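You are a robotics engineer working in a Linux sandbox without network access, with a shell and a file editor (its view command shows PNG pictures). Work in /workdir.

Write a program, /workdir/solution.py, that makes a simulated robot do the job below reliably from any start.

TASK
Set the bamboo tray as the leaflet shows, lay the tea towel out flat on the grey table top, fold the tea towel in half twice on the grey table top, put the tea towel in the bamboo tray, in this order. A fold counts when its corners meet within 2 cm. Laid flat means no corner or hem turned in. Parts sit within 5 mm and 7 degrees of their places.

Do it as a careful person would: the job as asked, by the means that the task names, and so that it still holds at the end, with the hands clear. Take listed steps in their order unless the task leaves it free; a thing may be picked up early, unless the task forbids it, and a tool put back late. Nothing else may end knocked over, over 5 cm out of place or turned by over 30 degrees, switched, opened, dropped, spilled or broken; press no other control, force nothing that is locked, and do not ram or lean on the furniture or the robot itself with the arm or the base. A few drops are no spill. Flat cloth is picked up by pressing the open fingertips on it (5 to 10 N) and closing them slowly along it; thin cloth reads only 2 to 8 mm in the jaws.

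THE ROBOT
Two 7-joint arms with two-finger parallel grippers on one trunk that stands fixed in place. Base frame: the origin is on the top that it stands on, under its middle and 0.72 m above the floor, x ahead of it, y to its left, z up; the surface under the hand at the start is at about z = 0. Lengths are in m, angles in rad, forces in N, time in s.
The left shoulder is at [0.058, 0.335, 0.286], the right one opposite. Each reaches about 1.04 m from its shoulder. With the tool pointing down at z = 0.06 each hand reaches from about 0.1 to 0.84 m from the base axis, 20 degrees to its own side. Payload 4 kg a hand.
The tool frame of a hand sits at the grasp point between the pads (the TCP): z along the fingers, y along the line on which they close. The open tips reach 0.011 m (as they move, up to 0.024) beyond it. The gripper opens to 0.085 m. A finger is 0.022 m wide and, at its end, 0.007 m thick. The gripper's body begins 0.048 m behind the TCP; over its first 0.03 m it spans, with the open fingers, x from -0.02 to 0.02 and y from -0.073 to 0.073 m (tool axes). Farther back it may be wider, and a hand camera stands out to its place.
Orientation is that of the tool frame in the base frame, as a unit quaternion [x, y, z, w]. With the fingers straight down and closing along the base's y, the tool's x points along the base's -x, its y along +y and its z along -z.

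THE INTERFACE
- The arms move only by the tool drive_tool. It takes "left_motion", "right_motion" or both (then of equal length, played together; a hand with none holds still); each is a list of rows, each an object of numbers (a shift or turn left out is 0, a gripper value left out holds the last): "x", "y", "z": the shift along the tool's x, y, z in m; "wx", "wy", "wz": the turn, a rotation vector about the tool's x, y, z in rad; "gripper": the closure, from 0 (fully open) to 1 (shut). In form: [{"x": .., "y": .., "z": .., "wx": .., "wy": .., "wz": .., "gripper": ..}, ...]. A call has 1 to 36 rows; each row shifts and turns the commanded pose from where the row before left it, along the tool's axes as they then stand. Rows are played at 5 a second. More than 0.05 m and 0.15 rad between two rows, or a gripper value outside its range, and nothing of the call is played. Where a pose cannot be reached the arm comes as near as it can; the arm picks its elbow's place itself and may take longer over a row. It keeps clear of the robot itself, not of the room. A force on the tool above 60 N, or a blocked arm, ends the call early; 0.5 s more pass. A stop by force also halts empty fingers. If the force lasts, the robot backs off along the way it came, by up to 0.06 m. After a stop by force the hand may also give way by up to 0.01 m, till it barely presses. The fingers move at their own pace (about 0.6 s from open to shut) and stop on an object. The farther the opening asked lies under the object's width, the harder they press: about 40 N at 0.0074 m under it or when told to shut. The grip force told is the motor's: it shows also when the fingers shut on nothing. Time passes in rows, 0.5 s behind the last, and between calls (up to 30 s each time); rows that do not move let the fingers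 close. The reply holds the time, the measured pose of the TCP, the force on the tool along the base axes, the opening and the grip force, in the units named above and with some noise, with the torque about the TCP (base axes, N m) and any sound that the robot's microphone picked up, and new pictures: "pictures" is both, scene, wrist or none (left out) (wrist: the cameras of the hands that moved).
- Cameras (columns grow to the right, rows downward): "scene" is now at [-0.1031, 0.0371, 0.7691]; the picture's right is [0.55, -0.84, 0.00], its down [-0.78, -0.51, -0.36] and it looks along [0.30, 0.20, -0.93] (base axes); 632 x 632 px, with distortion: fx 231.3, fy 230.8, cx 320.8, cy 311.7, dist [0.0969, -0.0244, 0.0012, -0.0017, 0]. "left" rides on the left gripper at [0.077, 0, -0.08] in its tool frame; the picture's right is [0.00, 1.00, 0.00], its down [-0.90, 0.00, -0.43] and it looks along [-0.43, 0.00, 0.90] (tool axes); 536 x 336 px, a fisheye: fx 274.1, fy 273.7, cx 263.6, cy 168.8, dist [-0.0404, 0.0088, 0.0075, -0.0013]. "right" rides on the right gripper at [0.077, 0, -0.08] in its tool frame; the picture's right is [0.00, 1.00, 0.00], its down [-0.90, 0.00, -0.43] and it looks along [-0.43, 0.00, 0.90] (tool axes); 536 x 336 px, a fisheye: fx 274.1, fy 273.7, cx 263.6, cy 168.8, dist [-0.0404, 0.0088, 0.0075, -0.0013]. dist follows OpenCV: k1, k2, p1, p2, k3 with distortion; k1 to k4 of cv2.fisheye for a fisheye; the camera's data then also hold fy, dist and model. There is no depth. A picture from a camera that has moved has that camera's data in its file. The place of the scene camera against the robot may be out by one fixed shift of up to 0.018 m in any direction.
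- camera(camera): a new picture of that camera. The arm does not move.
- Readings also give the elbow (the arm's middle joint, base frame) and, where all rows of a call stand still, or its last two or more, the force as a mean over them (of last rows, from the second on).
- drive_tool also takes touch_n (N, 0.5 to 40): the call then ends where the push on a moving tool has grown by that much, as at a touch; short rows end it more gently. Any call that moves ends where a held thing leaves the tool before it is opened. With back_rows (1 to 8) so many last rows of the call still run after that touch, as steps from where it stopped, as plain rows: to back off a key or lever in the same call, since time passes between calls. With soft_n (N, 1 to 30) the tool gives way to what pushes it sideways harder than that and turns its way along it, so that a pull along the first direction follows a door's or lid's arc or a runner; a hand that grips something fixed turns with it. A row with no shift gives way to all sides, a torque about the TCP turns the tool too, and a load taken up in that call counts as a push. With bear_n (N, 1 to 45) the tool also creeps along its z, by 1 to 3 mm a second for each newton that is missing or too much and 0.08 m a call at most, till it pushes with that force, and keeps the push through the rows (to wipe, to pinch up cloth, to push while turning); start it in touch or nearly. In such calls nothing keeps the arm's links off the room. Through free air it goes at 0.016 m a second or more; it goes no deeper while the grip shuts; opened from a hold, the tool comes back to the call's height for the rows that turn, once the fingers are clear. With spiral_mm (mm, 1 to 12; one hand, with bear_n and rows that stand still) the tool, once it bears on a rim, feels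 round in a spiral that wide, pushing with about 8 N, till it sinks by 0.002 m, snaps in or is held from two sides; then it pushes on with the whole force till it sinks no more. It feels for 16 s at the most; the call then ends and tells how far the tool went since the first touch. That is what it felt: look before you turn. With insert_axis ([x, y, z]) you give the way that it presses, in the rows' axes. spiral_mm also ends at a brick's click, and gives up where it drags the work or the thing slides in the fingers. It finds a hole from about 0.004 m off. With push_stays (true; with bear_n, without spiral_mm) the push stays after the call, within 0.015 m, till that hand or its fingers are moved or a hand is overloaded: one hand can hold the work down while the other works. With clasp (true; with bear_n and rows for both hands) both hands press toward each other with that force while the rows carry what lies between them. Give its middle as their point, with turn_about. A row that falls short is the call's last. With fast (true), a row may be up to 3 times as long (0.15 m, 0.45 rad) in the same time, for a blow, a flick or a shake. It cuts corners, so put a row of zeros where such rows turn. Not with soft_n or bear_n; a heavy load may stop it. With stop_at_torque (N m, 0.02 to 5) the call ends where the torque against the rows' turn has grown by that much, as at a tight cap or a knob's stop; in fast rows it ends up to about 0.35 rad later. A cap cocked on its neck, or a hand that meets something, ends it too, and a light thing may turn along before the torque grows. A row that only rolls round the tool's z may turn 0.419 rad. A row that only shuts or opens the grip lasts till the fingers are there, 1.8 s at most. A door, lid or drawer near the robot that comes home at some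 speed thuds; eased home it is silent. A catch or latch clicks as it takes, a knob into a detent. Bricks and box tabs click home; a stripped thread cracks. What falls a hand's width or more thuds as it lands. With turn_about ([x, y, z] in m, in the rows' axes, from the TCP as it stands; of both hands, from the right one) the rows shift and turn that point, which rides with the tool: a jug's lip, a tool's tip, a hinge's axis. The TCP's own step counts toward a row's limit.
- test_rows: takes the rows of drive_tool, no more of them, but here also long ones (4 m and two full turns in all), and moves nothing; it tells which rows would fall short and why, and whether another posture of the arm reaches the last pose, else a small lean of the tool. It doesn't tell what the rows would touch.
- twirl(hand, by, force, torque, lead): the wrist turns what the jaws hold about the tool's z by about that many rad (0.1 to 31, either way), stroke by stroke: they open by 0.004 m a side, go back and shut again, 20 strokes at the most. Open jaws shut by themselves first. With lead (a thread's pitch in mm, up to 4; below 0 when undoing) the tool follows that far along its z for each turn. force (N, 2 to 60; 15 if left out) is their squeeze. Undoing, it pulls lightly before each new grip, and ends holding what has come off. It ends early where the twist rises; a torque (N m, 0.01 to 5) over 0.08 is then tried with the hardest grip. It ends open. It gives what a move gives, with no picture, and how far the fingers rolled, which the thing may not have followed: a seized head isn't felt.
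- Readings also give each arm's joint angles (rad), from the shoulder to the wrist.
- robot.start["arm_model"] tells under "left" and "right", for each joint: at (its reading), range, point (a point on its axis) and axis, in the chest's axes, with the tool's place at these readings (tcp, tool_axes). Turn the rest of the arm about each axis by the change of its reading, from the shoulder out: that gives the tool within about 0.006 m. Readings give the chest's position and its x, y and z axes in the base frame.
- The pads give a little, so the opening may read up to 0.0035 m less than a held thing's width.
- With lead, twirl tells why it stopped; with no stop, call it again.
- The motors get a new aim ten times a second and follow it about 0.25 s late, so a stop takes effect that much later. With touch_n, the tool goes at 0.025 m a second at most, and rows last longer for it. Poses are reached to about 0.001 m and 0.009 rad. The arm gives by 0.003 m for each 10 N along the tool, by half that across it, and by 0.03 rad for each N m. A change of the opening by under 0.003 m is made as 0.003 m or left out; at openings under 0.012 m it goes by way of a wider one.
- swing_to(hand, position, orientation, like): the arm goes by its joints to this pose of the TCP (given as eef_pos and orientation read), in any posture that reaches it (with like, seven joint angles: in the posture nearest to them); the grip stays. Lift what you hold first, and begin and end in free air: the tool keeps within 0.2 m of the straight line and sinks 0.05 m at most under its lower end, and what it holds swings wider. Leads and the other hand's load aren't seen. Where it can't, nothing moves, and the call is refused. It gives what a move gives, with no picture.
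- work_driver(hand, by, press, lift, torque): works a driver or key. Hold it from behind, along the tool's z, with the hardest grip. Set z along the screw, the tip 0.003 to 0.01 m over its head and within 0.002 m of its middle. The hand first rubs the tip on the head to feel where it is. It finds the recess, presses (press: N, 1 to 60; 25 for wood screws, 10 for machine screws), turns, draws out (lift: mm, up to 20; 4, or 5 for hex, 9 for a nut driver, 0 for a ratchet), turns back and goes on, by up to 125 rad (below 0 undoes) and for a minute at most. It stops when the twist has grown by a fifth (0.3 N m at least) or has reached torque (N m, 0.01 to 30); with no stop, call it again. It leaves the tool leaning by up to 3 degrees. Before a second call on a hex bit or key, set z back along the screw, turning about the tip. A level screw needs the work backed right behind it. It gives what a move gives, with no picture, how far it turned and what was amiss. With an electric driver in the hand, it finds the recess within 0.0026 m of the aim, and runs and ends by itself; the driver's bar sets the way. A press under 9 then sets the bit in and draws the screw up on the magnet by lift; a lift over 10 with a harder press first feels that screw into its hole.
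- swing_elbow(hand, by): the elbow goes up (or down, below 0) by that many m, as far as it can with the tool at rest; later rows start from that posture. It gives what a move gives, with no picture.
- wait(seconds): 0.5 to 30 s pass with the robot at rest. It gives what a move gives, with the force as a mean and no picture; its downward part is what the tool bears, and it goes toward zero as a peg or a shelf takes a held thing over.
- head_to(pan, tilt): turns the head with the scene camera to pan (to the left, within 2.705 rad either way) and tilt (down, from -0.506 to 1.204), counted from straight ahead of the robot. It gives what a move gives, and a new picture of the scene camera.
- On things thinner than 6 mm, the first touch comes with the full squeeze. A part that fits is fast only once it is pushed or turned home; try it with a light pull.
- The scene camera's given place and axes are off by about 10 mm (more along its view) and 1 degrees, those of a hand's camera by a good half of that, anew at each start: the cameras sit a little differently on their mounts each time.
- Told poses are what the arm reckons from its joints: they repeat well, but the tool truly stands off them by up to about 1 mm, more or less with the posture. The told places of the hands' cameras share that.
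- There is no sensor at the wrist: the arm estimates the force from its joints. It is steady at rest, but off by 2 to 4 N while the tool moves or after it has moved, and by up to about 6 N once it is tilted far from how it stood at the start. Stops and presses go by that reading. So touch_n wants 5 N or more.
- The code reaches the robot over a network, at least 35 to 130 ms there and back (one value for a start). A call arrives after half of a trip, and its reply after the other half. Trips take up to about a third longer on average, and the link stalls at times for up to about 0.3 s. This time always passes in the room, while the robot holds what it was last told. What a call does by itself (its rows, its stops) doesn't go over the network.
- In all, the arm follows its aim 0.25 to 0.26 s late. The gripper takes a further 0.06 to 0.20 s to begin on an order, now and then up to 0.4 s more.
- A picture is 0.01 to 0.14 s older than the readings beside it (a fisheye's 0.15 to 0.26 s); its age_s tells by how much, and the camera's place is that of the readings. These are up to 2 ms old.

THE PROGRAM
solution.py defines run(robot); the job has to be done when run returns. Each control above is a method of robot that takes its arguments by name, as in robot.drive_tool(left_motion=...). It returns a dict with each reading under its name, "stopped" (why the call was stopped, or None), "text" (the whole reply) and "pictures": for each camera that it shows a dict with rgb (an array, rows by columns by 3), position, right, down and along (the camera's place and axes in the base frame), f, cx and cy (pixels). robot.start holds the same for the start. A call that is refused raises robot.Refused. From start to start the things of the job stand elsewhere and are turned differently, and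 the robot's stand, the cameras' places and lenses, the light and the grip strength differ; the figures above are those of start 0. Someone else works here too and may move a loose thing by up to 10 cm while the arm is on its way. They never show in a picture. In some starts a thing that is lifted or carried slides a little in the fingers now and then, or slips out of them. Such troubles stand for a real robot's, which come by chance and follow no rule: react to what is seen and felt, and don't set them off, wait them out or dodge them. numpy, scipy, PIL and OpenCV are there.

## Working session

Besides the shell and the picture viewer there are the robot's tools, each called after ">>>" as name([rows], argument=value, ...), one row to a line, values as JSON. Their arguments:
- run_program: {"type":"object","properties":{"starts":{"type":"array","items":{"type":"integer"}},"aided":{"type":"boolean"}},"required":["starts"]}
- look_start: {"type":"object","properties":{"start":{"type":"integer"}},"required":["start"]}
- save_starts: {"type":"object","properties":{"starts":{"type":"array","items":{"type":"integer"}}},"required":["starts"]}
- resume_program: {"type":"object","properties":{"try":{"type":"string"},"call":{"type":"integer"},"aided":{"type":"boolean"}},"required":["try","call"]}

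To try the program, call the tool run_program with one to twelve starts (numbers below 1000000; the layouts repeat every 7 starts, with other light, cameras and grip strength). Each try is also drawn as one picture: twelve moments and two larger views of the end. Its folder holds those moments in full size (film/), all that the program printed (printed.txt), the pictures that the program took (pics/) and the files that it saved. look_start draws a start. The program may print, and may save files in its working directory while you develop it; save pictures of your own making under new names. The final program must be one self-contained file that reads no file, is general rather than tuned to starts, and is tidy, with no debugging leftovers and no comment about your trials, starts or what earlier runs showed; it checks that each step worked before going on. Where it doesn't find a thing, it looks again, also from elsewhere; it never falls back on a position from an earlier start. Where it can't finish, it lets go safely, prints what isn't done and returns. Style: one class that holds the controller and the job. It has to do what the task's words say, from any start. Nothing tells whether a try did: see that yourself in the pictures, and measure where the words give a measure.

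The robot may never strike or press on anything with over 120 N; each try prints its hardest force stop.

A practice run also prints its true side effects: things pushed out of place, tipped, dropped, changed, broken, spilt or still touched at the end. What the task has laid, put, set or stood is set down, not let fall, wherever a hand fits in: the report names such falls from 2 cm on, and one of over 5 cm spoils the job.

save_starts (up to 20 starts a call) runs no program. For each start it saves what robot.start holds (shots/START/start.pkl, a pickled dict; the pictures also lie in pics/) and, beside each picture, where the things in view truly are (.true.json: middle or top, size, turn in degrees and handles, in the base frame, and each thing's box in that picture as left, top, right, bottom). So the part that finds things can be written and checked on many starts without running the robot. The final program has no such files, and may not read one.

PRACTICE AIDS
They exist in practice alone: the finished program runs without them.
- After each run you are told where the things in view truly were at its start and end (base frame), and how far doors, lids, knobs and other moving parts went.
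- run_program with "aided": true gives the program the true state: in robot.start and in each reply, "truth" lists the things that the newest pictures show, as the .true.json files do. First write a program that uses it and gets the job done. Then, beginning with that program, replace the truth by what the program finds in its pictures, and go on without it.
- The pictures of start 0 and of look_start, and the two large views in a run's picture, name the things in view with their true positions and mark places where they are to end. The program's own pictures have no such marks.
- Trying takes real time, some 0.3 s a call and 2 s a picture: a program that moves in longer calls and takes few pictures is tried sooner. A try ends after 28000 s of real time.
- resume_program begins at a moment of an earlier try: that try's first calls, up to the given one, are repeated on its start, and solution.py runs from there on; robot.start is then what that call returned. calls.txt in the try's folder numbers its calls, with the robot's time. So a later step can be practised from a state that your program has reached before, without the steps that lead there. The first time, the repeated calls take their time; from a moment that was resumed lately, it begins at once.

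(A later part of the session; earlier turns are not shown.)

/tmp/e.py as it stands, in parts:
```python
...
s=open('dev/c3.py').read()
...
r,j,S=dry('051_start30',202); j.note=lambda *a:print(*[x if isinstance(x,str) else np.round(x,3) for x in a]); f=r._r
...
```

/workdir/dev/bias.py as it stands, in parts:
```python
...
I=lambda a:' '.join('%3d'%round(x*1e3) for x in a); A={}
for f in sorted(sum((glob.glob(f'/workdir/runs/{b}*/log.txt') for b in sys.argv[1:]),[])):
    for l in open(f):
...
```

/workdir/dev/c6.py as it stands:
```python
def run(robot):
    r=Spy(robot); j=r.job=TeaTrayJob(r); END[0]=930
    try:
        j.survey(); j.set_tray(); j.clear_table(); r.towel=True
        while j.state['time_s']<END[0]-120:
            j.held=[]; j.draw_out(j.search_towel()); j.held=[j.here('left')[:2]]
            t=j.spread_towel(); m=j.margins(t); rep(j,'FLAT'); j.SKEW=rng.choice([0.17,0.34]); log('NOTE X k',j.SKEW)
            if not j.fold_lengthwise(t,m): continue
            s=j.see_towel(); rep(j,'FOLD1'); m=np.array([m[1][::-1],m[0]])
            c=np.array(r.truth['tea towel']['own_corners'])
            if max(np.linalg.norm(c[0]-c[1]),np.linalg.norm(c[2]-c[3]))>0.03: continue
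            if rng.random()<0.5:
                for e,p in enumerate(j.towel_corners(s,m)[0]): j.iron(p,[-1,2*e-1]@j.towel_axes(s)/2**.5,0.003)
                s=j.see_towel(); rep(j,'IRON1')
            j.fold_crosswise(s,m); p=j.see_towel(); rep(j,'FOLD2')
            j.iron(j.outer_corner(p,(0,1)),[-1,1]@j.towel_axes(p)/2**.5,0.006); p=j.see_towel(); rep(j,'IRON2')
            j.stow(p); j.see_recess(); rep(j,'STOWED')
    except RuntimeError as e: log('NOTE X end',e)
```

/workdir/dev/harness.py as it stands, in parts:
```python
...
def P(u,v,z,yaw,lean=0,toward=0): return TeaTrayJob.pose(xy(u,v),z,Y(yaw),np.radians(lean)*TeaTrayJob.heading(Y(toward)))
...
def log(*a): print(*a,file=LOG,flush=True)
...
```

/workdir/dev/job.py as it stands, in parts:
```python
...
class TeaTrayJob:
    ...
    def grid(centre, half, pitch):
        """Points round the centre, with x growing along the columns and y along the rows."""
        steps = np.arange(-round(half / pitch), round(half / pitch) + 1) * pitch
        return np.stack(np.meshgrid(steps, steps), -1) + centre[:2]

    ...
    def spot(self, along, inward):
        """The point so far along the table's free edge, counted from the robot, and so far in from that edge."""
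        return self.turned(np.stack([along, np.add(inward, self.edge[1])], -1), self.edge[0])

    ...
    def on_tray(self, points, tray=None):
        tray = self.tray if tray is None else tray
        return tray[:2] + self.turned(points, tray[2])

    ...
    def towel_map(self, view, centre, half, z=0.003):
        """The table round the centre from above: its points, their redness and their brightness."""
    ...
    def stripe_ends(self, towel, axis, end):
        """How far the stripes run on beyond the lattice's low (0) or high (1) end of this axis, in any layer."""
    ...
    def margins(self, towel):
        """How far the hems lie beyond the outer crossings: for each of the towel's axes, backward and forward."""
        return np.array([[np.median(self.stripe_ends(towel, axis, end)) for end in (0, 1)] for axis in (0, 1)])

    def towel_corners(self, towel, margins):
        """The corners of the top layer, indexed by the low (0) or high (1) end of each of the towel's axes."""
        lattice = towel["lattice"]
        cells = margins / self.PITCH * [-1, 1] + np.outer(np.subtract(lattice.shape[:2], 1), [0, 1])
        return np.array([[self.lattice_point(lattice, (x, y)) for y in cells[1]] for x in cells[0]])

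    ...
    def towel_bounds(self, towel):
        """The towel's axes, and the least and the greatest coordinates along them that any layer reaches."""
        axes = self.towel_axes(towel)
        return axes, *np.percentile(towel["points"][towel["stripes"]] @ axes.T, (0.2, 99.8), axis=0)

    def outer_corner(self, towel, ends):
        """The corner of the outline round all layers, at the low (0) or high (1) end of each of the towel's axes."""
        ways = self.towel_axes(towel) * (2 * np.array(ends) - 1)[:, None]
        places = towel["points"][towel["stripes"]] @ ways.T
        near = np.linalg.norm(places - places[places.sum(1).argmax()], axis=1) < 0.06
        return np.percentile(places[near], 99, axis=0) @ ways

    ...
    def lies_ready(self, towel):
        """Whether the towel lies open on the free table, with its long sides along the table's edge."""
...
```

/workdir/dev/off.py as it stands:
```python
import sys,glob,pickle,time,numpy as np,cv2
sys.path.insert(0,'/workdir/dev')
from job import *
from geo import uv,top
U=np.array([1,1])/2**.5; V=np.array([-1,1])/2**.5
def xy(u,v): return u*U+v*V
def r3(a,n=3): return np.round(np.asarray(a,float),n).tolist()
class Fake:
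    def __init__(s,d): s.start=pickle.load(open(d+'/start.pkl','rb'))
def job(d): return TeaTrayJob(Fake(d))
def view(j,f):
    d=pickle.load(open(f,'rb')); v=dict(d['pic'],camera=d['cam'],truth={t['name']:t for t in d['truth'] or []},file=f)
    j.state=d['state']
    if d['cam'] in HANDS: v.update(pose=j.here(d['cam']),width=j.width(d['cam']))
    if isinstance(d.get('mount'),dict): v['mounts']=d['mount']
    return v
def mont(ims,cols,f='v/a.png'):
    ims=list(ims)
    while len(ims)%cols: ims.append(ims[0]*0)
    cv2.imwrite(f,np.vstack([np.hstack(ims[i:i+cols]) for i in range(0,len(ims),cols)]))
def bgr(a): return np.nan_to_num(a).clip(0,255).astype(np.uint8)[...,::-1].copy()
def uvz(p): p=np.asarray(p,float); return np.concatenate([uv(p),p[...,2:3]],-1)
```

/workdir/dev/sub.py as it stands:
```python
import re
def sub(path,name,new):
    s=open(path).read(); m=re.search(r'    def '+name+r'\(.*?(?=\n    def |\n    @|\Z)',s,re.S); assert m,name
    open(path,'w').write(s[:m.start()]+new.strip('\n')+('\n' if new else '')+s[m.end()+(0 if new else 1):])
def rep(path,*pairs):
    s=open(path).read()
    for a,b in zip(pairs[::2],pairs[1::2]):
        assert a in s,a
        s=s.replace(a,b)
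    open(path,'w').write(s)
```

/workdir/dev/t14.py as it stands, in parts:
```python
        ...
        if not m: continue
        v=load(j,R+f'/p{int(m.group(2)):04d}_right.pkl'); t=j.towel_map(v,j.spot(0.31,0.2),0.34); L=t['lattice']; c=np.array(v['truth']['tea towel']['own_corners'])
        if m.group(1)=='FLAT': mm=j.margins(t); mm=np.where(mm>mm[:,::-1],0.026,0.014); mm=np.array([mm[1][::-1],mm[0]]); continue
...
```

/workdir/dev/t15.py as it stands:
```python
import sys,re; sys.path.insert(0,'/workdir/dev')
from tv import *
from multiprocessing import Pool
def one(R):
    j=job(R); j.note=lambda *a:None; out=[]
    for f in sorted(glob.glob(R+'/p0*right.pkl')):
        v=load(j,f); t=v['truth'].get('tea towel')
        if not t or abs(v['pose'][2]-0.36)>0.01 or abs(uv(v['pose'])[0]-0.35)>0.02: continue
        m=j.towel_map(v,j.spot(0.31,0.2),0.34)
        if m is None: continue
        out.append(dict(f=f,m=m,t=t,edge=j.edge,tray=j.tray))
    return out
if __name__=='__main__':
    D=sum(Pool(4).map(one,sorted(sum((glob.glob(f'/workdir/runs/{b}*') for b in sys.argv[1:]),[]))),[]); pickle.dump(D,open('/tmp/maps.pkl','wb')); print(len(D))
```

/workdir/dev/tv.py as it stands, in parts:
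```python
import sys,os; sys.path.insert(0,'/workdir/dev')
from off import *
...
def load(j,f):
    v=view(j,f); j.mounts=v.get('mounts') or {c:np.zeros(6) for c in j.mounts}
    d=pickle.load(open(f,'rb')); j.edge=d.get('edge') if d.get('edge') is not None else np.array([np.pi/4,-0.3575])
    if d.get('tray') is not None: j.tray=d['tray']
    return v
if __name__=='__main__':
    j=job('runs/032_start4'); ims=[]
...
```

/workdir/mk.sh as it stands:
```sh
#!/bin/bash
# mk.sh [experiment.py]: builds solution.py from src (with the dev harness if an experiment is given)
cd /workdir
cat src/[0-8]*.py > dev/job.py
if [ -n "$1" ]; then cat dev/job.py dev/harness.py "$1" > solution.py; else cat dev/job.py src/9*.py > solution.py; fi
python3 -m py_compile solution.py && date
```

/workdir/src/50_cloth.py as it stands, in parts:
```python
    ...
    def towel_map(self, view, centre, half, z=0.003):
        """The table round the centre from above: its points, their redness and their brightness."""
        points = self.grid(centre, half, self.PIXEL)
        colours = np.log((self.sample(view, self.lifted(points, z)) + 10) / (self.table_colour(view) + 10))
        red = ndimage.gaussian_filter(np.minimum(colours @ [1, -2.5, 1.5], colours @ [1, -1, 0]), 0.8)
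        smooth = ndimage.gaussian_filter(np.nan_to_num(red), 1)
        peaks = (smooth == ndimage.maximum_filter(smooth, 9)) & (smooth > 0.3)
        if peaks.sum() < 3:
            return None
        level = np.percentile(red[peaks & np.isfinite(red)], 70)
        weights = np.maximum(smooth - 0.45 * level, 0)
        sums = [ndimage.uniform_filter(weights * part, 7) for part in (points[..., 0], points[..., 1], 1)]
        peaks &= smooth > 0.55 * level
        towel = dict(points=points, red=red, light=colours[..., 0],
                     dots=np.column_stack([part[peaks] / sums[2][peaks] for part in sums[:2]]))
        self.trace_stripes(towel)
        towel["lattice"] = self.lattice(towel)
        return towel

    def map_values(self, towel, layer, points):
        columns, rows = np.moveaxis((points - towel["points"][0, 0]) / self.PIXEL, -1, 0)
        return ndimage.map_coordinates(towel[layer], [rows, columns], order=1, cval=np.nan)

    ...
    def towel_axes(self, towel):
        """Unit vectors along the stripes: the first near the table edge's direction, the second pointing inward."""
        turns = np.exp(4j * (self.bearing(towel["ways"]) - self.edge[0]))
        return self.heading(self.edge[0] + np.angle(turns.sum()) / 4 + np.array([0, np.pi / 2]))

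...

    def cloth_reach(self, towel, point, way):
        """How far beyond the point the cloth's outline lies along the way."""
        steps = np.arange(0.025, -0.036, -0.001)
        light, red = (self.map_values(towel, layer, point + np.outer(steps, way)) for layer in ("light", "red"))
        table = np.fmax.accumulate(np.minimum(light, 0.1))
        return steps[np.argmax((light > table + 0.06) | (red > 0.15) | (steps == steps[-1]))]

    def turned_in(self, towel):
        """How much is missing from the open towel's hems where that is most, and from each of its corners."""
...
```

```bash
cd /workdir && cat dev/tv.py | head -30; cat > dev/t19.py <<'EOF'
import sys,re; sys.path.insert(0,'/workdir/dev')
from tv import *
from multiprocessing import Pool
I=lambda a:np.round(np.nan_to_num(np.asarray(a),nan=0.999)*1e3).astype(int).tolist()
def one(R):
    j=job(R); j.note=lambda *a:None; out=[]
    for l in open(R+'/log.txt'):
        m=re.match(r'NOTE REP (FLAT|FOLD2|STOWED) (\d+)',l)
        if not m: continue
        tag=m.group(1)
        v=load(j,R+f'/p{int(m.group(2)):04d}_right.pkl'); c=np.array(v['truth']['tea towel']['own_corners'])
        t=j.towel_map(v,j.spot(0.31,0.2),0.34) if tag!='STOWED' else j.towel_map(v,j.on_tray(j.RECESS),0.24,0.012)
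        if t is None: continue
        L=t['lattice']
        if tag=='FLAT': mm=j.margins(t); mm=np.where(mm>mm[:,::-1],0.026,0.014); continue
        if min(L.shape[:2])<2: out.append(f'{R[-7:]} {tag} small'); continue
        ax,lo,hi=j.towel_bounds(t); d=max(np.linalg.norm(a-b) for a in c for b in c); d2=max(np.linalg.norm((a-b)[:2]) for a in c for b in c)
        ends=(0,1) if tag=='FOLD2' else (0,0); mg=(mm[1,0],mm[0,0]) if tag=='FOLD2' else (mm[0,0],mm[1,0])
        M=np.array([[mg[0]]*2,[mg[1]]*2]); T=j.towel_corners(t,M)[ends]; s=ax*(2*np.array(ends)-1)[:,None]
        o=np.argsort(-c[:,2])
        out.append(f"{R[-7:]} {tag[:5]} {L.shape[:2]} {np.isfinite(L[...,0]).sum()} d {I(d)}/{I(d2)} size {I(hi-lo)} out {I(s@(j.outer_corner(t,ends)-T))} ends {[I(j.stripe_ends(t,a,ends[a])[-ends[1-a]]-mg[a]) for a in (0,1)]} own {[I(j.stripe_ends(t,a,1-ends[a])[-ends[1-a]]+mg[a]+0.04*(L.shape[a]-1)) for a in (0,1)]} true {I((c[o,:2]-T)@s.T)}".replace(', ',','))
    return out
if __name__=='__main__':
    L=sum(Pool(4).map(one,sorted(sum((glob.glob(f'/workdir/runs/{b}*') for b in sys.argv[1:]),[]))),[])
    for l in sorted(L,key=lambda l:l.split()[1]): print(l)
EOF
./mk.sh dev/c6.py; python3 dev/t19.py 056 057
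```

```text
import sys,os; sys.path.insert(0,'/workdir/dev')
from off import *
def draw(j,v,H=0.23,m=None,res=0.001,extra=None):
    t=v['truth'].get('tea towel'); c=None if t is None else np.array(t['own_corners'])
    if m is None: m=uv(c).mean(0)
    g=j.grid(np.array(m),H,res)[::-1]
    im=bgr(j.sample(v,j.lifted(g[...,:1]*U+g[...,1:]*V,0.003)))
    im=(im*(170/max(60,j.table_colour(v).mean()))).clip(0,255).astype(np.uint8)
    px=lambda p:(int(round((uv(p)[0]-m[0]+H)/res)),int(round((m[1]+H-uv(p)[1])/res)))
    tm=j.towel_map(v,xy(*m),H+0.06)
    if tm is not None:
        for o in j.outlines(tm['area']):
            pts=tm['points'][o[:,0,1],o[:,0,0]]; cv2.polylines(im,[np.array([px(p) for p in pts])],True,(0,200,200),1)
        for d,w,l,h in zip(tm['dots'],tm['ways'],tm['lengths'],tm['hems']>=0):
            cv2.circle(im,px(d),5 if h.sum()>1 else 1,(255,0,0) if h.sum()>1 else (0,0,0),-1)
            for k in range(4):
                if h[k]: cv2.line(im,px(d),px(d+w[k]*l[k]),(255,0,0),2)
    if c is not None:
        for k,p in enumerate(c): cv2.circle(im,px(p),2,(0,160,0),-1); cv2.putText(im,str(k),px(p),0,0.5,(0,160,0),2)
    if extra: extra(im,px,tm)
    return im,tm
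def load(j,f):
    v=view(j,f); j.mounts=v.get('mounts') or {c:np.zeros(6) for c in j.mounts}
    d=pickle.load(open(f,'rb')); j.edge=d.get('edge') if d.get('edge') is not None else np.array([np.pi/4,-0.3575])
    if d.get('tray') is not None: j.tray=d['tray']
    return v
if __name__=='__main__':
    j=job('runs/032_start4'); ims=[]
    for f in sys.argv[2:]:
        t0=time.time(); im,tm=draw(j,load(j,f),H=0.21,res=0.0011); ims.append(im); print(f,None if tm is None else (len(tm['dots']),tm['hems'].sum()),round(time.time()-t0,2))
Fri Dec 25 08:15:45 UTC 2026
start86 FOLD2 (2,4) 6 d 14/13 size [147,172] out [11,6] ends [24,1] own [89,158] true [[-3,12],[5,12],[9,6],[1,3]]
start87 FOLD2 (3,4) 12 d 16/15 size [142,175] out [1,-5] ends [2,0] own [149,180] true [[-2,1],[0,-2],[2,-8],[-5,-14]]
start88 FOLD2 (3,4) 12 d 18/15 size [137,175] out [-1,-4] ends [2,1] own [141,179] true [[-2,0],[-1,-4],[0,-5],[-6,-14]]
start88 FOLD2 (3,5) 15 d 23/21 size [153,186] out [-1,-4] ends [-1,-2] own [137,188] true [[-8,-2],[-2,-1],[-3,-22],[-4,-12]]
start89 FOLD2 (3,4) 12 d 13/10 size [139,182] out [-1,-2] ends [2,3] own [141,173] true [[-2,-2],[0,-4],[2,1],[-7,-5]]
start90 FOLD2 (4,4) 16 d 13/9 size [142,185] out [-3,9] ends [2,7] own [143,174] true [[-3,-2],[1,5],[3,5],[-1,7]]
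start91 FOLD2 (3,3) 7 d 19/18 size [139,181] out [34,-16] ends [-19,-18] own [116,175] true [[37,-24],[28,-11],[32,-14],[21,-28]]
start92 FOLD2 (3,4) 12 d 16/7 size [136,177] out [-3,-6] ends [1,1] own [140,174] true [[-1,-3],[0,-3],[1,-1],[-4,-7]]
start93 FOLD2 (4,4) 16 d 24/23 size [139,181] out [-3,17] ends [1,16] own [146,181] true [[-4,1],[1,9],[-2,24],[-3,6]]
start94 FOLD2 (3,4) 12 d 10/7 size [138,180] out [-1,0] ends [1,8] own [140,170] true [[-3,-1],[-2,1],[1,5],[-5,1]]
start95 FOLD2 (4,4) 15 d 22/22 size [139,180] out [9,8] ends [10,11] own [149,181] true [[-5,1],[13,14],[9,2],[2,5]]
start96 FOLD2 (4,5) 20 d 20/19 size [152,191] out [-4,3] ends [0,6] own [144,184] true [[-8,-6],[-6,3],[-8,-6],[-20,-10]]
start97 FOLD2 (3,4) 12 d 9/6 size [139,181] out [-1,0] ends [2,10] own [151,168] true [[0,2],[3,5],[3,7],[-3,6]]
start86 STOWE (4,3) 8 d 11/10 size [179,136] out [-8,-4] ends [1,9] own [171,106] true [[-1,-6],[-2,1],[-4,4],[-7,-4]]
start88 STOWE (4,3) 12 d 15/15 size [170,137] out [-6,-6] ends [-1,-2] own [175,142] true [[0,0],[-1,-4],[0,-7],[-9,-12]]
start88 STOWE (6,3) 16 d 101/101 size [212,134] out [-5,14] ends [-2,14] own [222,106] true [[-97,23],[1,-2],[-10,19],[-92,28]]
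start89 STOWE (4,3) 12 d 15/11 size [176,137] out [0,-6] ends [5,-1] own [167,141] true [[-1,-1],[-1,-4],[6,-5],[1,-13]]
start90 STOWE (4,4) 16 d 17/14 size [183,138] out [14,-5] ends [12,0] own [168,140] true [[-1,0],[10,2],[12,1],[13,-3]]
start91 STOWE (4,3) 12 d 18/17 size [175,140] out [9,-5] ends [13,-1] own [164,146] true [[10,-16],[9,-11],[0,-3],[3,-20]]
start92 STOWE (4,3) 12 d 19/11 size [172,138] out [-1,-5] ends [4,0] own [168,141] true [[-2,1],[0,-4],[4,-4],[0,-10]]
start93 STOWE (4,4) 15 d 22/21 size [183,134] out [12,-5] ends [12,-1] own [176,141] true [[0,-3],[6,-1],[2,-5],[21,-2]]
start94 STOWE (4,3) 12 d 12/10 size [175,137] out [6,-5] ends [11,0] own [165,139] true [[1,1],[4,-4],[9,-2],[6,-7]]
start95 STOWE (4,4) 16 d 19/18 size [178,135] out [8,1] ends [11,7] own [173,140] true [[1,-2],[16,8],[6,2],[8,-5]]
start96 STOWE (5,4) 20 d 20/20 size [183,145] out [3,-5] ends [6,-3] own [180,141] true [[-3,-2],[7,-1],[-2,-6],[-6,-16]]
start97 STOWE (4,3) 12 d 14/13 size [176,137] out [6,-4] ends [12,-1] own [164,142] true [[3,-1],[8,-5],[13,-6],[12,-11]]
```

```bash
cd /workdir && python3 - <<'EOF'
import sys; sys.path.insert(0,'dev')
from sub import *
rep('src/50_cloth.py','light=colours[..., 0],','light=colours[..., 2],')
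sub('src/50_cloth.py','cloth_reach','')
EOF
./mk.sh dev/c6.py && time python3 dev/t15.py 055 056 057
cat > dev/t20.py <<'EOF'
import sys,re; sys.path.insert(0,'/workdir/dev')
from tv import *
D=pickle.load(open('/tmp/maps.pkl','rb')); j=job(glob.glob('/workdir/runs/057*')[0]); j.note=lambda *a:None
rows=[]
for d in D:
    j.edge,j.tray=d['edge'],d['tray']; t=d['m']
    if not j.lies_ready(t): continue
    c=np.array(d['t']['own_corners']); P=j.towel_corners(t,j.margins(t)); ax=j.towel_axes(t)
    for e in np.ndindex(2,2):
        w=(1-2*np.array(e))@ax; k=np.linalg.norm(c[:,:2]-P[e],axis=1).argmin(); tip=(c[k,:2]-P[e])@w/2
        steps=np.arange(-0.012,0.031,0.001); line=P[e]+np.outer(steps,w)
        patch=j.grid(P[e]+0.02*w,0.02,0.002); cloth=np.nanpercentile(j.map_values(t,'light',patch),75)
        back=np.nanmedian(j.map_values(t,'light',j.grid(P[e],0.03,0.003))[((j.grid(np.zeros(2),0.03,0.003)@ax.T)*(1-2*np.array(e))).min(-1)<-0.008])
        rows.append(dict(f=d['f'],e=e,tip=tip,z=c[k,2],l=j.map_values(t,'light',line),r=j.map_values(t,'red',line),cloth=cloth,back=back,hem=j.turned_in(t)[0],op=d['t']['lies_open']))
pickle.dump(rows,open('/tmp/corners.pkl','wb')); print(len(rows))
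for k in('cloth','back'): print(k,np.round(np.nanpercentile([r[k] for r in rows],[0,1,5,25,50,75,95,99,100]),2))
print(np.round(np.nanpercentile([r['cloth']-r['back'] for r in rows],[0,1,5,25,50,75,95,99,100]),2))
EOF
python3 dev/t20.py
```

```text
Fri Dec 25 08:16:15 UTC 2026
487
316
cloth [-0.03 -0.02  0.05  0.13  0.17  0.24  0.4   0.46  0.48]
back [-0.6  -0.54 -0.47 -0.04  0.01  0.05  0.2   0.27  0.36]
[-0.08 -0.04  0.01  0.11  0.15  0.21  0.74  0.79  0.82]
real	1m4.175s
user	1m41.111s
sys	0m16.753s
```

```bash
cd /workdir && cat > dev/t21.py <<'EOF'
import pickle,numpy as np
R=pickle.load(open('/tmp/corners.pkl','rb')); steps=np.arange(-0.012,0.031,0.001)
def est(r,mode):
    l,red=r['l'],r['r']
    if mode=='old': th=l[:4].mean()+0.08; s0=-0.012
    elif mode=='mid': th=(r['cloth']+max(r['back'],r['cloth']-0.2))/2; s0=-0.003
    elif mode=='cl': th=r['cloth']-0.08; s0=-0.003
    elif mode=='cl2': th=r['cloth']-0.1; s0=-0.003
    hit=(steps>=s0)&(~(l<th)|(red>0.15)) if mode!='old' else (l>th)|(red>0.15)
    return steps[np.argmax(hit|(steps==steps[-1]))]
tip=np.array([r['tip'] for r in R])
for m in('old','mid','cl','cl2'):
    e=np.array([est(r,m) for r in R]); print(m,'err pct',np.round(np.percentile(e-tip,[1,5,25,50,75,95,99])*1e3,1),'false',((e>0.008)&(tip<0.005)).sum(),'missed',((e<0.006)&(tip>0.008)).sum(),'of',(tip>0.008).sum())
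e=np.array([est(r,'mid') for r in R])
for r,x in zip(R,e):
    if x>0.007 or r['tip']>0.007: print(r['f'][-27:-10],r['e'],'tip %.0f z %.0f est %.0f cl %.0f'%(r['tip']*1e3,r['z']*1e3,x*1e3,est(r,'cl')*1e3),round(r['cloth'],2),round(r['back'],2),'hem %.0f'%(r['hem']*1e3),r['op'])
print(sorted((round(r['hem']*1e3),r['op']) for r in R[::4]))
EOF
python3 dev/t21.py
```

```text
old err pct [-14.5 -11.5  -1.2   1.5   4.6  24.1  27.5] false 59 missed 5 of 24
mid err pct [-13.8  -4.2   0.2   1.5   3.   20.5  27.7] false 35 missed 6 of 24
cl err pct [-15.5  -9.   -0.5   1.3   2.6  16.4  28.1] false 27 missed 11 of 24
cl2 err pct [-15.5  -9.3  -2.5   0.6   2.    8.   19.5] false 15 missed 12 of 24
056_start74/p0283 (1, 1) tip 9 z 10 est 18 cl 19 0.18 -0.07 hem 5 1.0
056_start74/p0436 (0, 0) tip 2 z 1 est 18 cl 18 0.39 -0.42 hem 4 0.97
056_start74/p0436 (0, 1) tip -1 z 14 est 18 cl 17 0.12 0.02 hem 4 0.97
056_start74/p0436 (1, 1) tip 12 z 9 est 30 cl 30 0.16 -0.01 hem 4 0.97
056_start74/p0444 (0, 0) tip 2 z 1 est 19 cl 19 0.39 -0.41 hem 2 0.98
056_start74/p0444 (0, 1) tip -2 z 14 est 19 cl 19 0.15 0.02 hem 2 0.98
056_start74/p0444 (1, 1) tip 13 z 9 est 30 cl 30 0.16 -0.02 hem 2 0.98
056_start74/p0461 (0, 1) tip 11 z 17 est 30 cl -3 0.06 0.06 hem 11 0.97
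056_start74/p0461 (1, 0) tip 7 z 1 est 9 cl 9 0.29 -0.03 hem 11 0.97
056_start74/p0486 (0, 0) tip 2 z 1 est 19 cl 20 0.4 -0.39 hem 3 1.0
056_start74/p0486 (0, 1) tip 7 z 19 est -3 cl -3 0.01 0.05 hem 3 1.0
056_start74/p0486 (1, 1) tip 13 z 9 est 18 cl 18 0.16 -0.02 hem 3 1.0
056_start74/p0494 (0, 0) tip 2 z 1 est 18 cl 19 0.4 -0.39 hem 4 1.0
056_start74/p0494 (1, 1) tip 12 z 9 est 15 cl 15 0.17 -0.01 hem 4 1.0
056_start76/p0429 (1, 0) tip 2 z 5 est 8 cl 8 0.33 -0.12 hem 2 0.99
056_start77/p0267 (1, 1) tip 12 z 15 est 16 cl 16 0.12 -0.02 hem 3 0.99
056_start79/p0380 (1, 1) tip 4 z 13 est 15 cl 15 0.14 0.01 hem 5 1.0
056_start80/p0347 (0, 1) tip 13 z 1 est 15 cl -3 -0.03 -0.04 hem 7 0.94
056_start80/p0347 (1, 1) tip -1 z 1 est 16 cl 16 0.15 0.04 hem 7 0.94
056_start80/p0381 (0, 1) tip 5 z 1 est 9 cl 5 0.09 -0.01 hem 6 1.0
056_start80/p0381 (1, 1) tip 5 z 1 est 7 cl -3 0.11 0.03 hem 6 1.0
056_start81/p0332 (0, 0) tip 5 z 1 est 7 cl 6 0.26 0.15 hem 8 0.99
056_start81/p0332 (1, 1) tip 9 z 14 est 17 cl 17 0.15 0.01 hem 8 0.99
056_start81/p0340 (0, 0) tip 5 z 1 est 8 cl 6 0.26 0.16 hem 8 1.0
056_start81/p0340 (1, 1) tip 3 z 12 est 30 cl 30 0.15 0.01 hem 8 1.0
056_start82/p0250 (0, 1) tip 2 z 12 est 30 cl 30 0.12 0.01 hem 3 0.99
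056_start82/p0250 (1, 1) tip 3 z 10 est 8 cl -3 0.06 0.06 hem 3 0.99
056_start82/p0314 (0, 1) tip 6 z 14 est 30 cl -3 0.04 0.01 hem 28 0.97
056_start82/p0314 (1, 1) tip 26 z 27 est -3 cl -3 0.03 0.06 hem 28 0.97
056_start82/p0322 (0, 0) tip 3 z 2 est 8 cl 4 0.14 0.04 hem 20 0.95
056_start82/p0322 (0, 1) tip 3 z 13 est 30 cl -3 0.05 0.01 hem 20 0.95
056_start82/p0322 (1, 1) tip 13 z 32 est -3 cl -3 -0.02 0.05 hem 20 0.95
056_start82/p0356 (1, 0) tip 2 z 1 est 30 cl 30 0.15 0.01 hem 6 0.99
056_start82/p0356 (1, 1) tip 3 z 14 est 14 cl -3 0.08 0.06 hem 6 0.99
056_start82/p0438 (0, 1) tip 7 z 18 est 30 cl -3 -0.02 0.01 hem 8 0.99
056_start82/p0438 (1, 0) tip 10 z 10 est -3 cl -3 0.15 -0.04 hem 8 0.99
056_start82/p0446 (0, 1) tip 7 z 18 est 30 cl -3 -0.03 0.02 hem 8 0.99
056_start83/p0424 (0, 1) tip 9 z 17 est -3 cl -3 -0.02 -0.0 hem 9 1.0
056_start84/p0263 (0, 1) tip 2 z 12 est 13 cl 13 0.14 0.03 hem 3 0.97
056_start84/p0354 (0, 1) tip 12 z 1 est 11 cl 11 0.16 0.04 hem 8 0.99
056_start84/p0354 (1, 1) tip -1 z 1 est 19 cl 2 0.15 0.05 hem 8 0.99
056_start85/p0379 (0, 0) tip 4 z 1 est 8 cl 8 0.25 -0.43 hem 12 0.99
056_start85/p0379 (0, 1) tip 11 z 19 est 18 cl -3 -0.01 -0.03 hem 12 0.99
056_start85/p0438 (1, 1) tip -2 z 1 est 30 cl 30 0.14 -0.03 hem 4 0.99
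057_start86/p0303 (0, 1) tip 4 z 12 est 16 cl 16 0.12 0.01 hem 4 0.96
057_start86/p0303 (1, 1) tip 4 z 16 est 8 cl -3 0.05 0.05 hem 4 0.96
057_start88/p0434 (0, 1) tip 4 z 3 est 8 cl 8 0.13 -0.01 hem 4 1.0
057_start88/p0434 (1, 1) tip 10 z 11 est 17 cl 18 0.17 -0.05 hem 4 1.0
057_start88/p0446 (0, 1) tip 3 z 2 est 8 cl 8 0.09 -0.02 hem 4 0.99
057_start90/p0278 (0, 0) tip 3 z 1 est 22 cl 5 0.46 0.34 hem 15 1.0
057_start90/p0295 (1, 1) tip 5 z 17 est 9 cl -3 0.1 0.01 hem 7 0.99
057_start90/p0354 (1, 1) tip 9 z 18 est 8 cl 8 0.15 0.0 hem 3 1.0
057_start90/p0366 (1, 0) tip 0 z 1 est 7 cl 7 0.41 0.25 hem 2 1.0
057_start91/p0326 (0, 1) tip 14 z 17 est 18 cl 18 0.11 -0.02 hem 15 1.0
057_start91/p0326 (1, 0) tip 12 z 4 est 11 cl -3 0.28 0.2 hem 15 1.0
057_start91/p0342 (1, 0) tip 10 z 6 est 9 cl 9 0.31 0.17 hem 8 1.0
057_start92/p0249 (0, 1) tip 5 z 13 est 30 cl 21 0.17 0.04 hem 3 0.99
057_start93/p0314 (0, 0) tip 11 z 1 est -3 cl -3 0.1 0.08 hem 16 1.0
057_start94/p0279 (1, 1) tip 7 z 16 est 15 cl 7 0.13 0.02 hem 5 0.99
057_start94/p0308 (1, 1) tip 3 z 16 est 8 cl 8 0.1 0.01 hem 4 1.0
057_start95/p0283 (1, 0) tip 5 z 2 est 30 cl 19 0.21 0.06 hem 2 0.98
057_start95/p0316 (1, 1) tip 11 z 9 est 30 cl 30 0.13 0.0 hem 3 1.0
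057_start95/p0345 (0, 1) tip 6 z 17 est 30 cl 18 0.14 0.04 hem 2 1.0
057_start95/p0357 (0, 1) tip 3 z 12 est 30 cl 1 0.13 0.03 hem 6 1.0
057_start95/p0374 (1, 1) tip 14 z 16 est -3 cl -3 0.01 -0.0 hem 5 0.99
057_start95/p0434 (0, 0) tip 1 z 1 est 30 cl 30 0.26 0.03 hem 3 0.99
057_start95/p0434 (1, 1) tip 6 z 9 est 8 cl 8 0.13 -0.07 hem 3 0.99
057_start96/p0284 (0, 1) tip 3 z 10 est 7 cl 0 0.08 -0.02 hem 3 0.99
057_start96/p0313 (0, 1) tip 9 z 16 est 30 cl -3 0.01 0.01 hem 7 1.0
057_start96/p0325 (0, 1) tip 4 z 10 est 30 cl 2 0.1 0.01 hem 2 1.0
057_start97/p0278 (1, 1) tip 0 z 1 est 8 cl 8 0.19 0.09 hem 2 1.0
057_start97/p0290 (1, 1) tip 1 z 1 est 8 cl -3 0.18 0.1 hem 3 1.0
[(1, 0.98), (1, 0.99), (1, 0.99), (1, 0.99), (1, 0.99), (1, 1.0), (1, 1.0), (2, 0.97), (2, 0.98), (2, 0.98), (2, 0.98), (2, 0.98), (2, 0.98), (2, 0.99), (2, 0.99), (2, 0.99), (2, 0.99), (2, 1.0), (2, 1.0), (2, 1.0), (2, 1.0), (2, 1.0), (2, 1.0), (2, 1.0), (2, 1.0), (2, 1.0), (2, 1.0), (3, 0.97), (3, 0.99), (3, 0.99), (3, 0.99), (3, 0.99), (3, 0.99), (3, 0.99), (3, 0.99), (3, 1.0), (3, 1.0), (3, 1.0), (3, 1.0), (3, 1.0), (3, 1.0), (4, 0.96), (4, 0.97), (4, 0.99), (4, 0.99), (4, 0.99), (4, 1.0), (4, 1.0), (4, 1.0), (5, 0.99), (5, 0.99), (5, 0.99), (5, 1.0), (5, 1.0), (5, 1.0), (6, 0.99), (6, 1.0), (6, 1.0), (7, 0.94), (7, 0.99), (7, 1.0), (8, 0.99), (8, 0.99), (8, 0.99), (8, 0.99), (8, 1.0), (8, 1.0), (9, 1.0), (11, 0.97), (11, 0.97), (12, 0.99), (14, 0.97), (14, 1.0), (15, 1.0), (15, 1.0), (16, 1.0), (17, 1.0), (20, 0.95), (28, 0.97)]
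```

```bash
cd /workdir && cat > dev/t21.py <<'EOF'
import pickle,numpy as np
R=pickle.load(open('/tmp/corners.pkl','rb')); steps=np.arange(-0.012,0.031,0.001)
def est(r,th,k,s0):
    l,red=r['l'],r['r']; d=np.abs(l-np.r_[[l[0]]*k,l[:-k]])
    hit=(steps>=s0)&(~(d<th)|(red>0.15))
    return steps[np.argmax(hit|(steps==steps[-1]))]
tip=np.array([r['tip'] for r in R]); z=np.array([r['z'] for r in R])
for th in(0.04,0.05,0.06,0.08):
  for k in (4,6):
   for s0 in(-0.004,-0.002):
    e=np.array([est(r,th,k,s0) for r in R]); print(th,k,s0,'err pct',np.round(np.percentile(e-tip,[1,5,25,50,75,95,99])*1e3,1),'false',((e>0.008)&(tip<0.005)).sum(),'missed',((e<0.006)&(tip>0.008)).sum(),'of',(tip>0.008).sum(),'low',((e<0.006)&(tip>0.008)&(z<0.011)).sum())
e=np.array([est(r,0.05,6,-0.002) for r in R])
for r,x in zip(R,e):
    if x>0.007 or r['tip']>0.007: print(r['f'][-27:-10],r['e'],'tip %.0f z %.0f est %.0f'%(r['tip']*1e3,r['z']*1e3,x*1e3),'hem %.0f'%(r['hem']*1e3),r['op'])
EOF
python3 dev/t21.py
```

```text
0.04 4 -0.004 err pct [-12.6  -7.   -3.6  -0.9   1.1   2.9   5.2] false 3 missed 14 of 24 low 8
0.04 4 -0.002 err pct [-9.9 -5.7 -2.6 -0.2  1.2  2.9  5.2] false 3 missed 13 of 24 low 7
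0.04 6 -0.004 err pct [-15.4  -7.9  -5.   -1.9   0.9   2.7   6.1] false 3 missed 17 of 24 low 9
0.04 6 -0.002 err pct [-11.6  -6.4  -3.2  -0.6   1.2   2.9   6.1] false 3 missed 16 of 24 low 8
0.05 4 -0.004 err pct [-10.1  -6.9  -2.9  -0.2   1.5   4.1   6.6] false 4 missed 9 of 24 low 3
0.05 4 -0.002 err pct [-9.1 -4.9 -1.7  0.2  1.6  4.3  6.6] false 5 missed 9 of 24 low 3
0.05 6 -0.004 err pct [-15.4  -7.4  -4.   -1.2   1.5   4.3   6.7] false 5 missed 14 of 24 low 8
0.05 6 -0.002 err pct [-9.1 -5.4 -2.7 -0.1  1.6  4.4  6.8] false 6 missed 10 of 24 low 4
0.06 4 -0.004 err pct [-9.3 -6.8 -2.5  0.2  1.9  5.   6.7] false 10 missed 4 of 24 low 3
0.06 4 -0.002 err pct [-6.9 -4.8 -1.2  0.6  2.   5.2  6.7] false 11 missed 3 of 24 low 2
0.06 6 -0.004 err pct [-12.6  -7.   -3.5  -0.3   1.9   5.1   7.5] false 16 missed 9 of 24 low 4
0.06 6 -0.002 err pct [-8.5 -5.  -2.   0.3  2.   5.3  7.5] false 17 missed 7 of 24 low 2
0.08 4 -0.004 err pct [-7.7 -6.4 -1.5  1.1  2.5  6.6  8.3] false 28 missed 1 of 24 low 1
0.08 4 -0.002 err pct [-5.3 -4.4 -0.5  1.3  2.5  6.6  8.3] false 29 missed 1 of 24 low 1
0.08 6 -0.004 err pct [-10.3  -6.8  -2.4   0.7   2.5   7.1   9.4] false 34 missed 3 of 24 low 3
0.08 6 -0.002 err pct [-7.3 -4.8 -1.2  1.   2.6  7.1  9.4] false 35 missed 2 of 24 low 2
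056_start74/p0283 (1, 1) tip 9 z 10 est -2 hem 5 1.0
056_start74/p0436 (1, 1) tip 12 z 9 est 6 hem 4 0.97
056_start74/p0444 (1, 1) tip 13 z 9 est 7 hem 2 0.98
056_start74/p0461 (0, 1) tip 11 z 17 est 6 hem 11 0.97
056_start74/p0486 (0, 1) tip 7 z 19 est 8 hem 3 1.0
056_start74/p0486 (1, 1) tip 13 z 9 est 6 hem 3 1.0
056_start74/p0494 (1, 1) tip 12 z 9 est 6 hem 4 1.0
056_start77/p0267 (1, 1) tip 12 z 15 est 3 hem 3 0.99
056_start80/p0347 (0, 1) tip 13 z 1 est 9 hem 7 0.94
056_start80/p0381 (0, 1) tip 5 z 1 est 9 hem 6 1.0
056_start80/p0381 (1, 1) tip 5 z 1 est 11 hem 6 1.0
056_start81/p0332 (0, 0) tip 5 z 1 est 7 hem 8 0.99
056_start81/p0332 (1, 1) tip 9 z 14 est 5 hem 8 0.99
056_start81/p0340 (0, 0) tip 5 z 1 est 7 hem 8 1.0
056_start82/p0250 (0, 1) tip 2 z 12 est 7 hem 3 0.99
056_start82/p0314 (1, 1) tip 26 z 27 est 30 hem 28 0.97
056_start82/p0322 (1, 1) tip 13 z 32 est 9 hem 20 0.95
056_start82/p0438 (1, 0) tip 10 z 10 est -2 hem 8 0.99
056_start83/p0424 (0, 1) tip 9 z 17 est 6 hem 9 1.0
056_start84/p0354 (0, 1) tip 12 z 1 est 8 hem 8 0.99
056_start85/p0379 (0, 1) tip 11 z 19 est 2 hem 12 0.99
057_start86/p0303 (0, 1) tip 4 z 12 est 7 hem 4 0.96
057_start88/p0250 (1, 1) tip 0 z 1 est 7 hem 2 0.98
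057_start88/p0434 (0, 1) tip 4 z 3 est 8 hem 4 1.0
057_start88/p0434 (1, 1) tip 10 z 11 est 15 hem 4 1.0
057_start88/p0446 (0, 1) tip 3 z 2 est 8 hem 4 0.99
057_start90/p0354 (1, 1) tip 9 z 18 est 5 hem 3 1.0
057_start91/p0326 (0, 1) tip 14 z 17 est 13 hem 15 1.0
057_start91/p0326 (1, 0) tip 12 z 4 est 4 hem 15 1.0
057_start91/p0342 (1, 0) tip 10 z 6 est 4 hem 8 1.0
057_start93/p0314 (0, 0) tip 11 z 1 est 16 hem 16 1.0
057_start95/p0316 (1, 1) tip 11 z 9 est 6 hem 3 1.0
057_start95/p0374 (1, 1) tip 14 z 16 est 5 hem 5 0.99
057_start95/p0434 (0, 0) tip 1 z 1 est 8 hem 3 0.99
057_start95/p0434 (1, 1) tip 6 z 9 est 8 hem 3 0.99
057_start96/p0313 (0, 1) tip 9 z 16 est 2 hem 7 1.0
057_start96/p0325 (0, 1) tip 4 z 10 est 7 hem 2 1.0
057_start97/p0249 (1, 1) tip 1 z 1 est 8 hem 2 0.98
057_start97/p0278 (1, 1) tip 0 z 1 est 7 hem 2 1.0
057_start97/p0290 (1, 1) tip 1 z 1 est 7 hem 3 1.0
```

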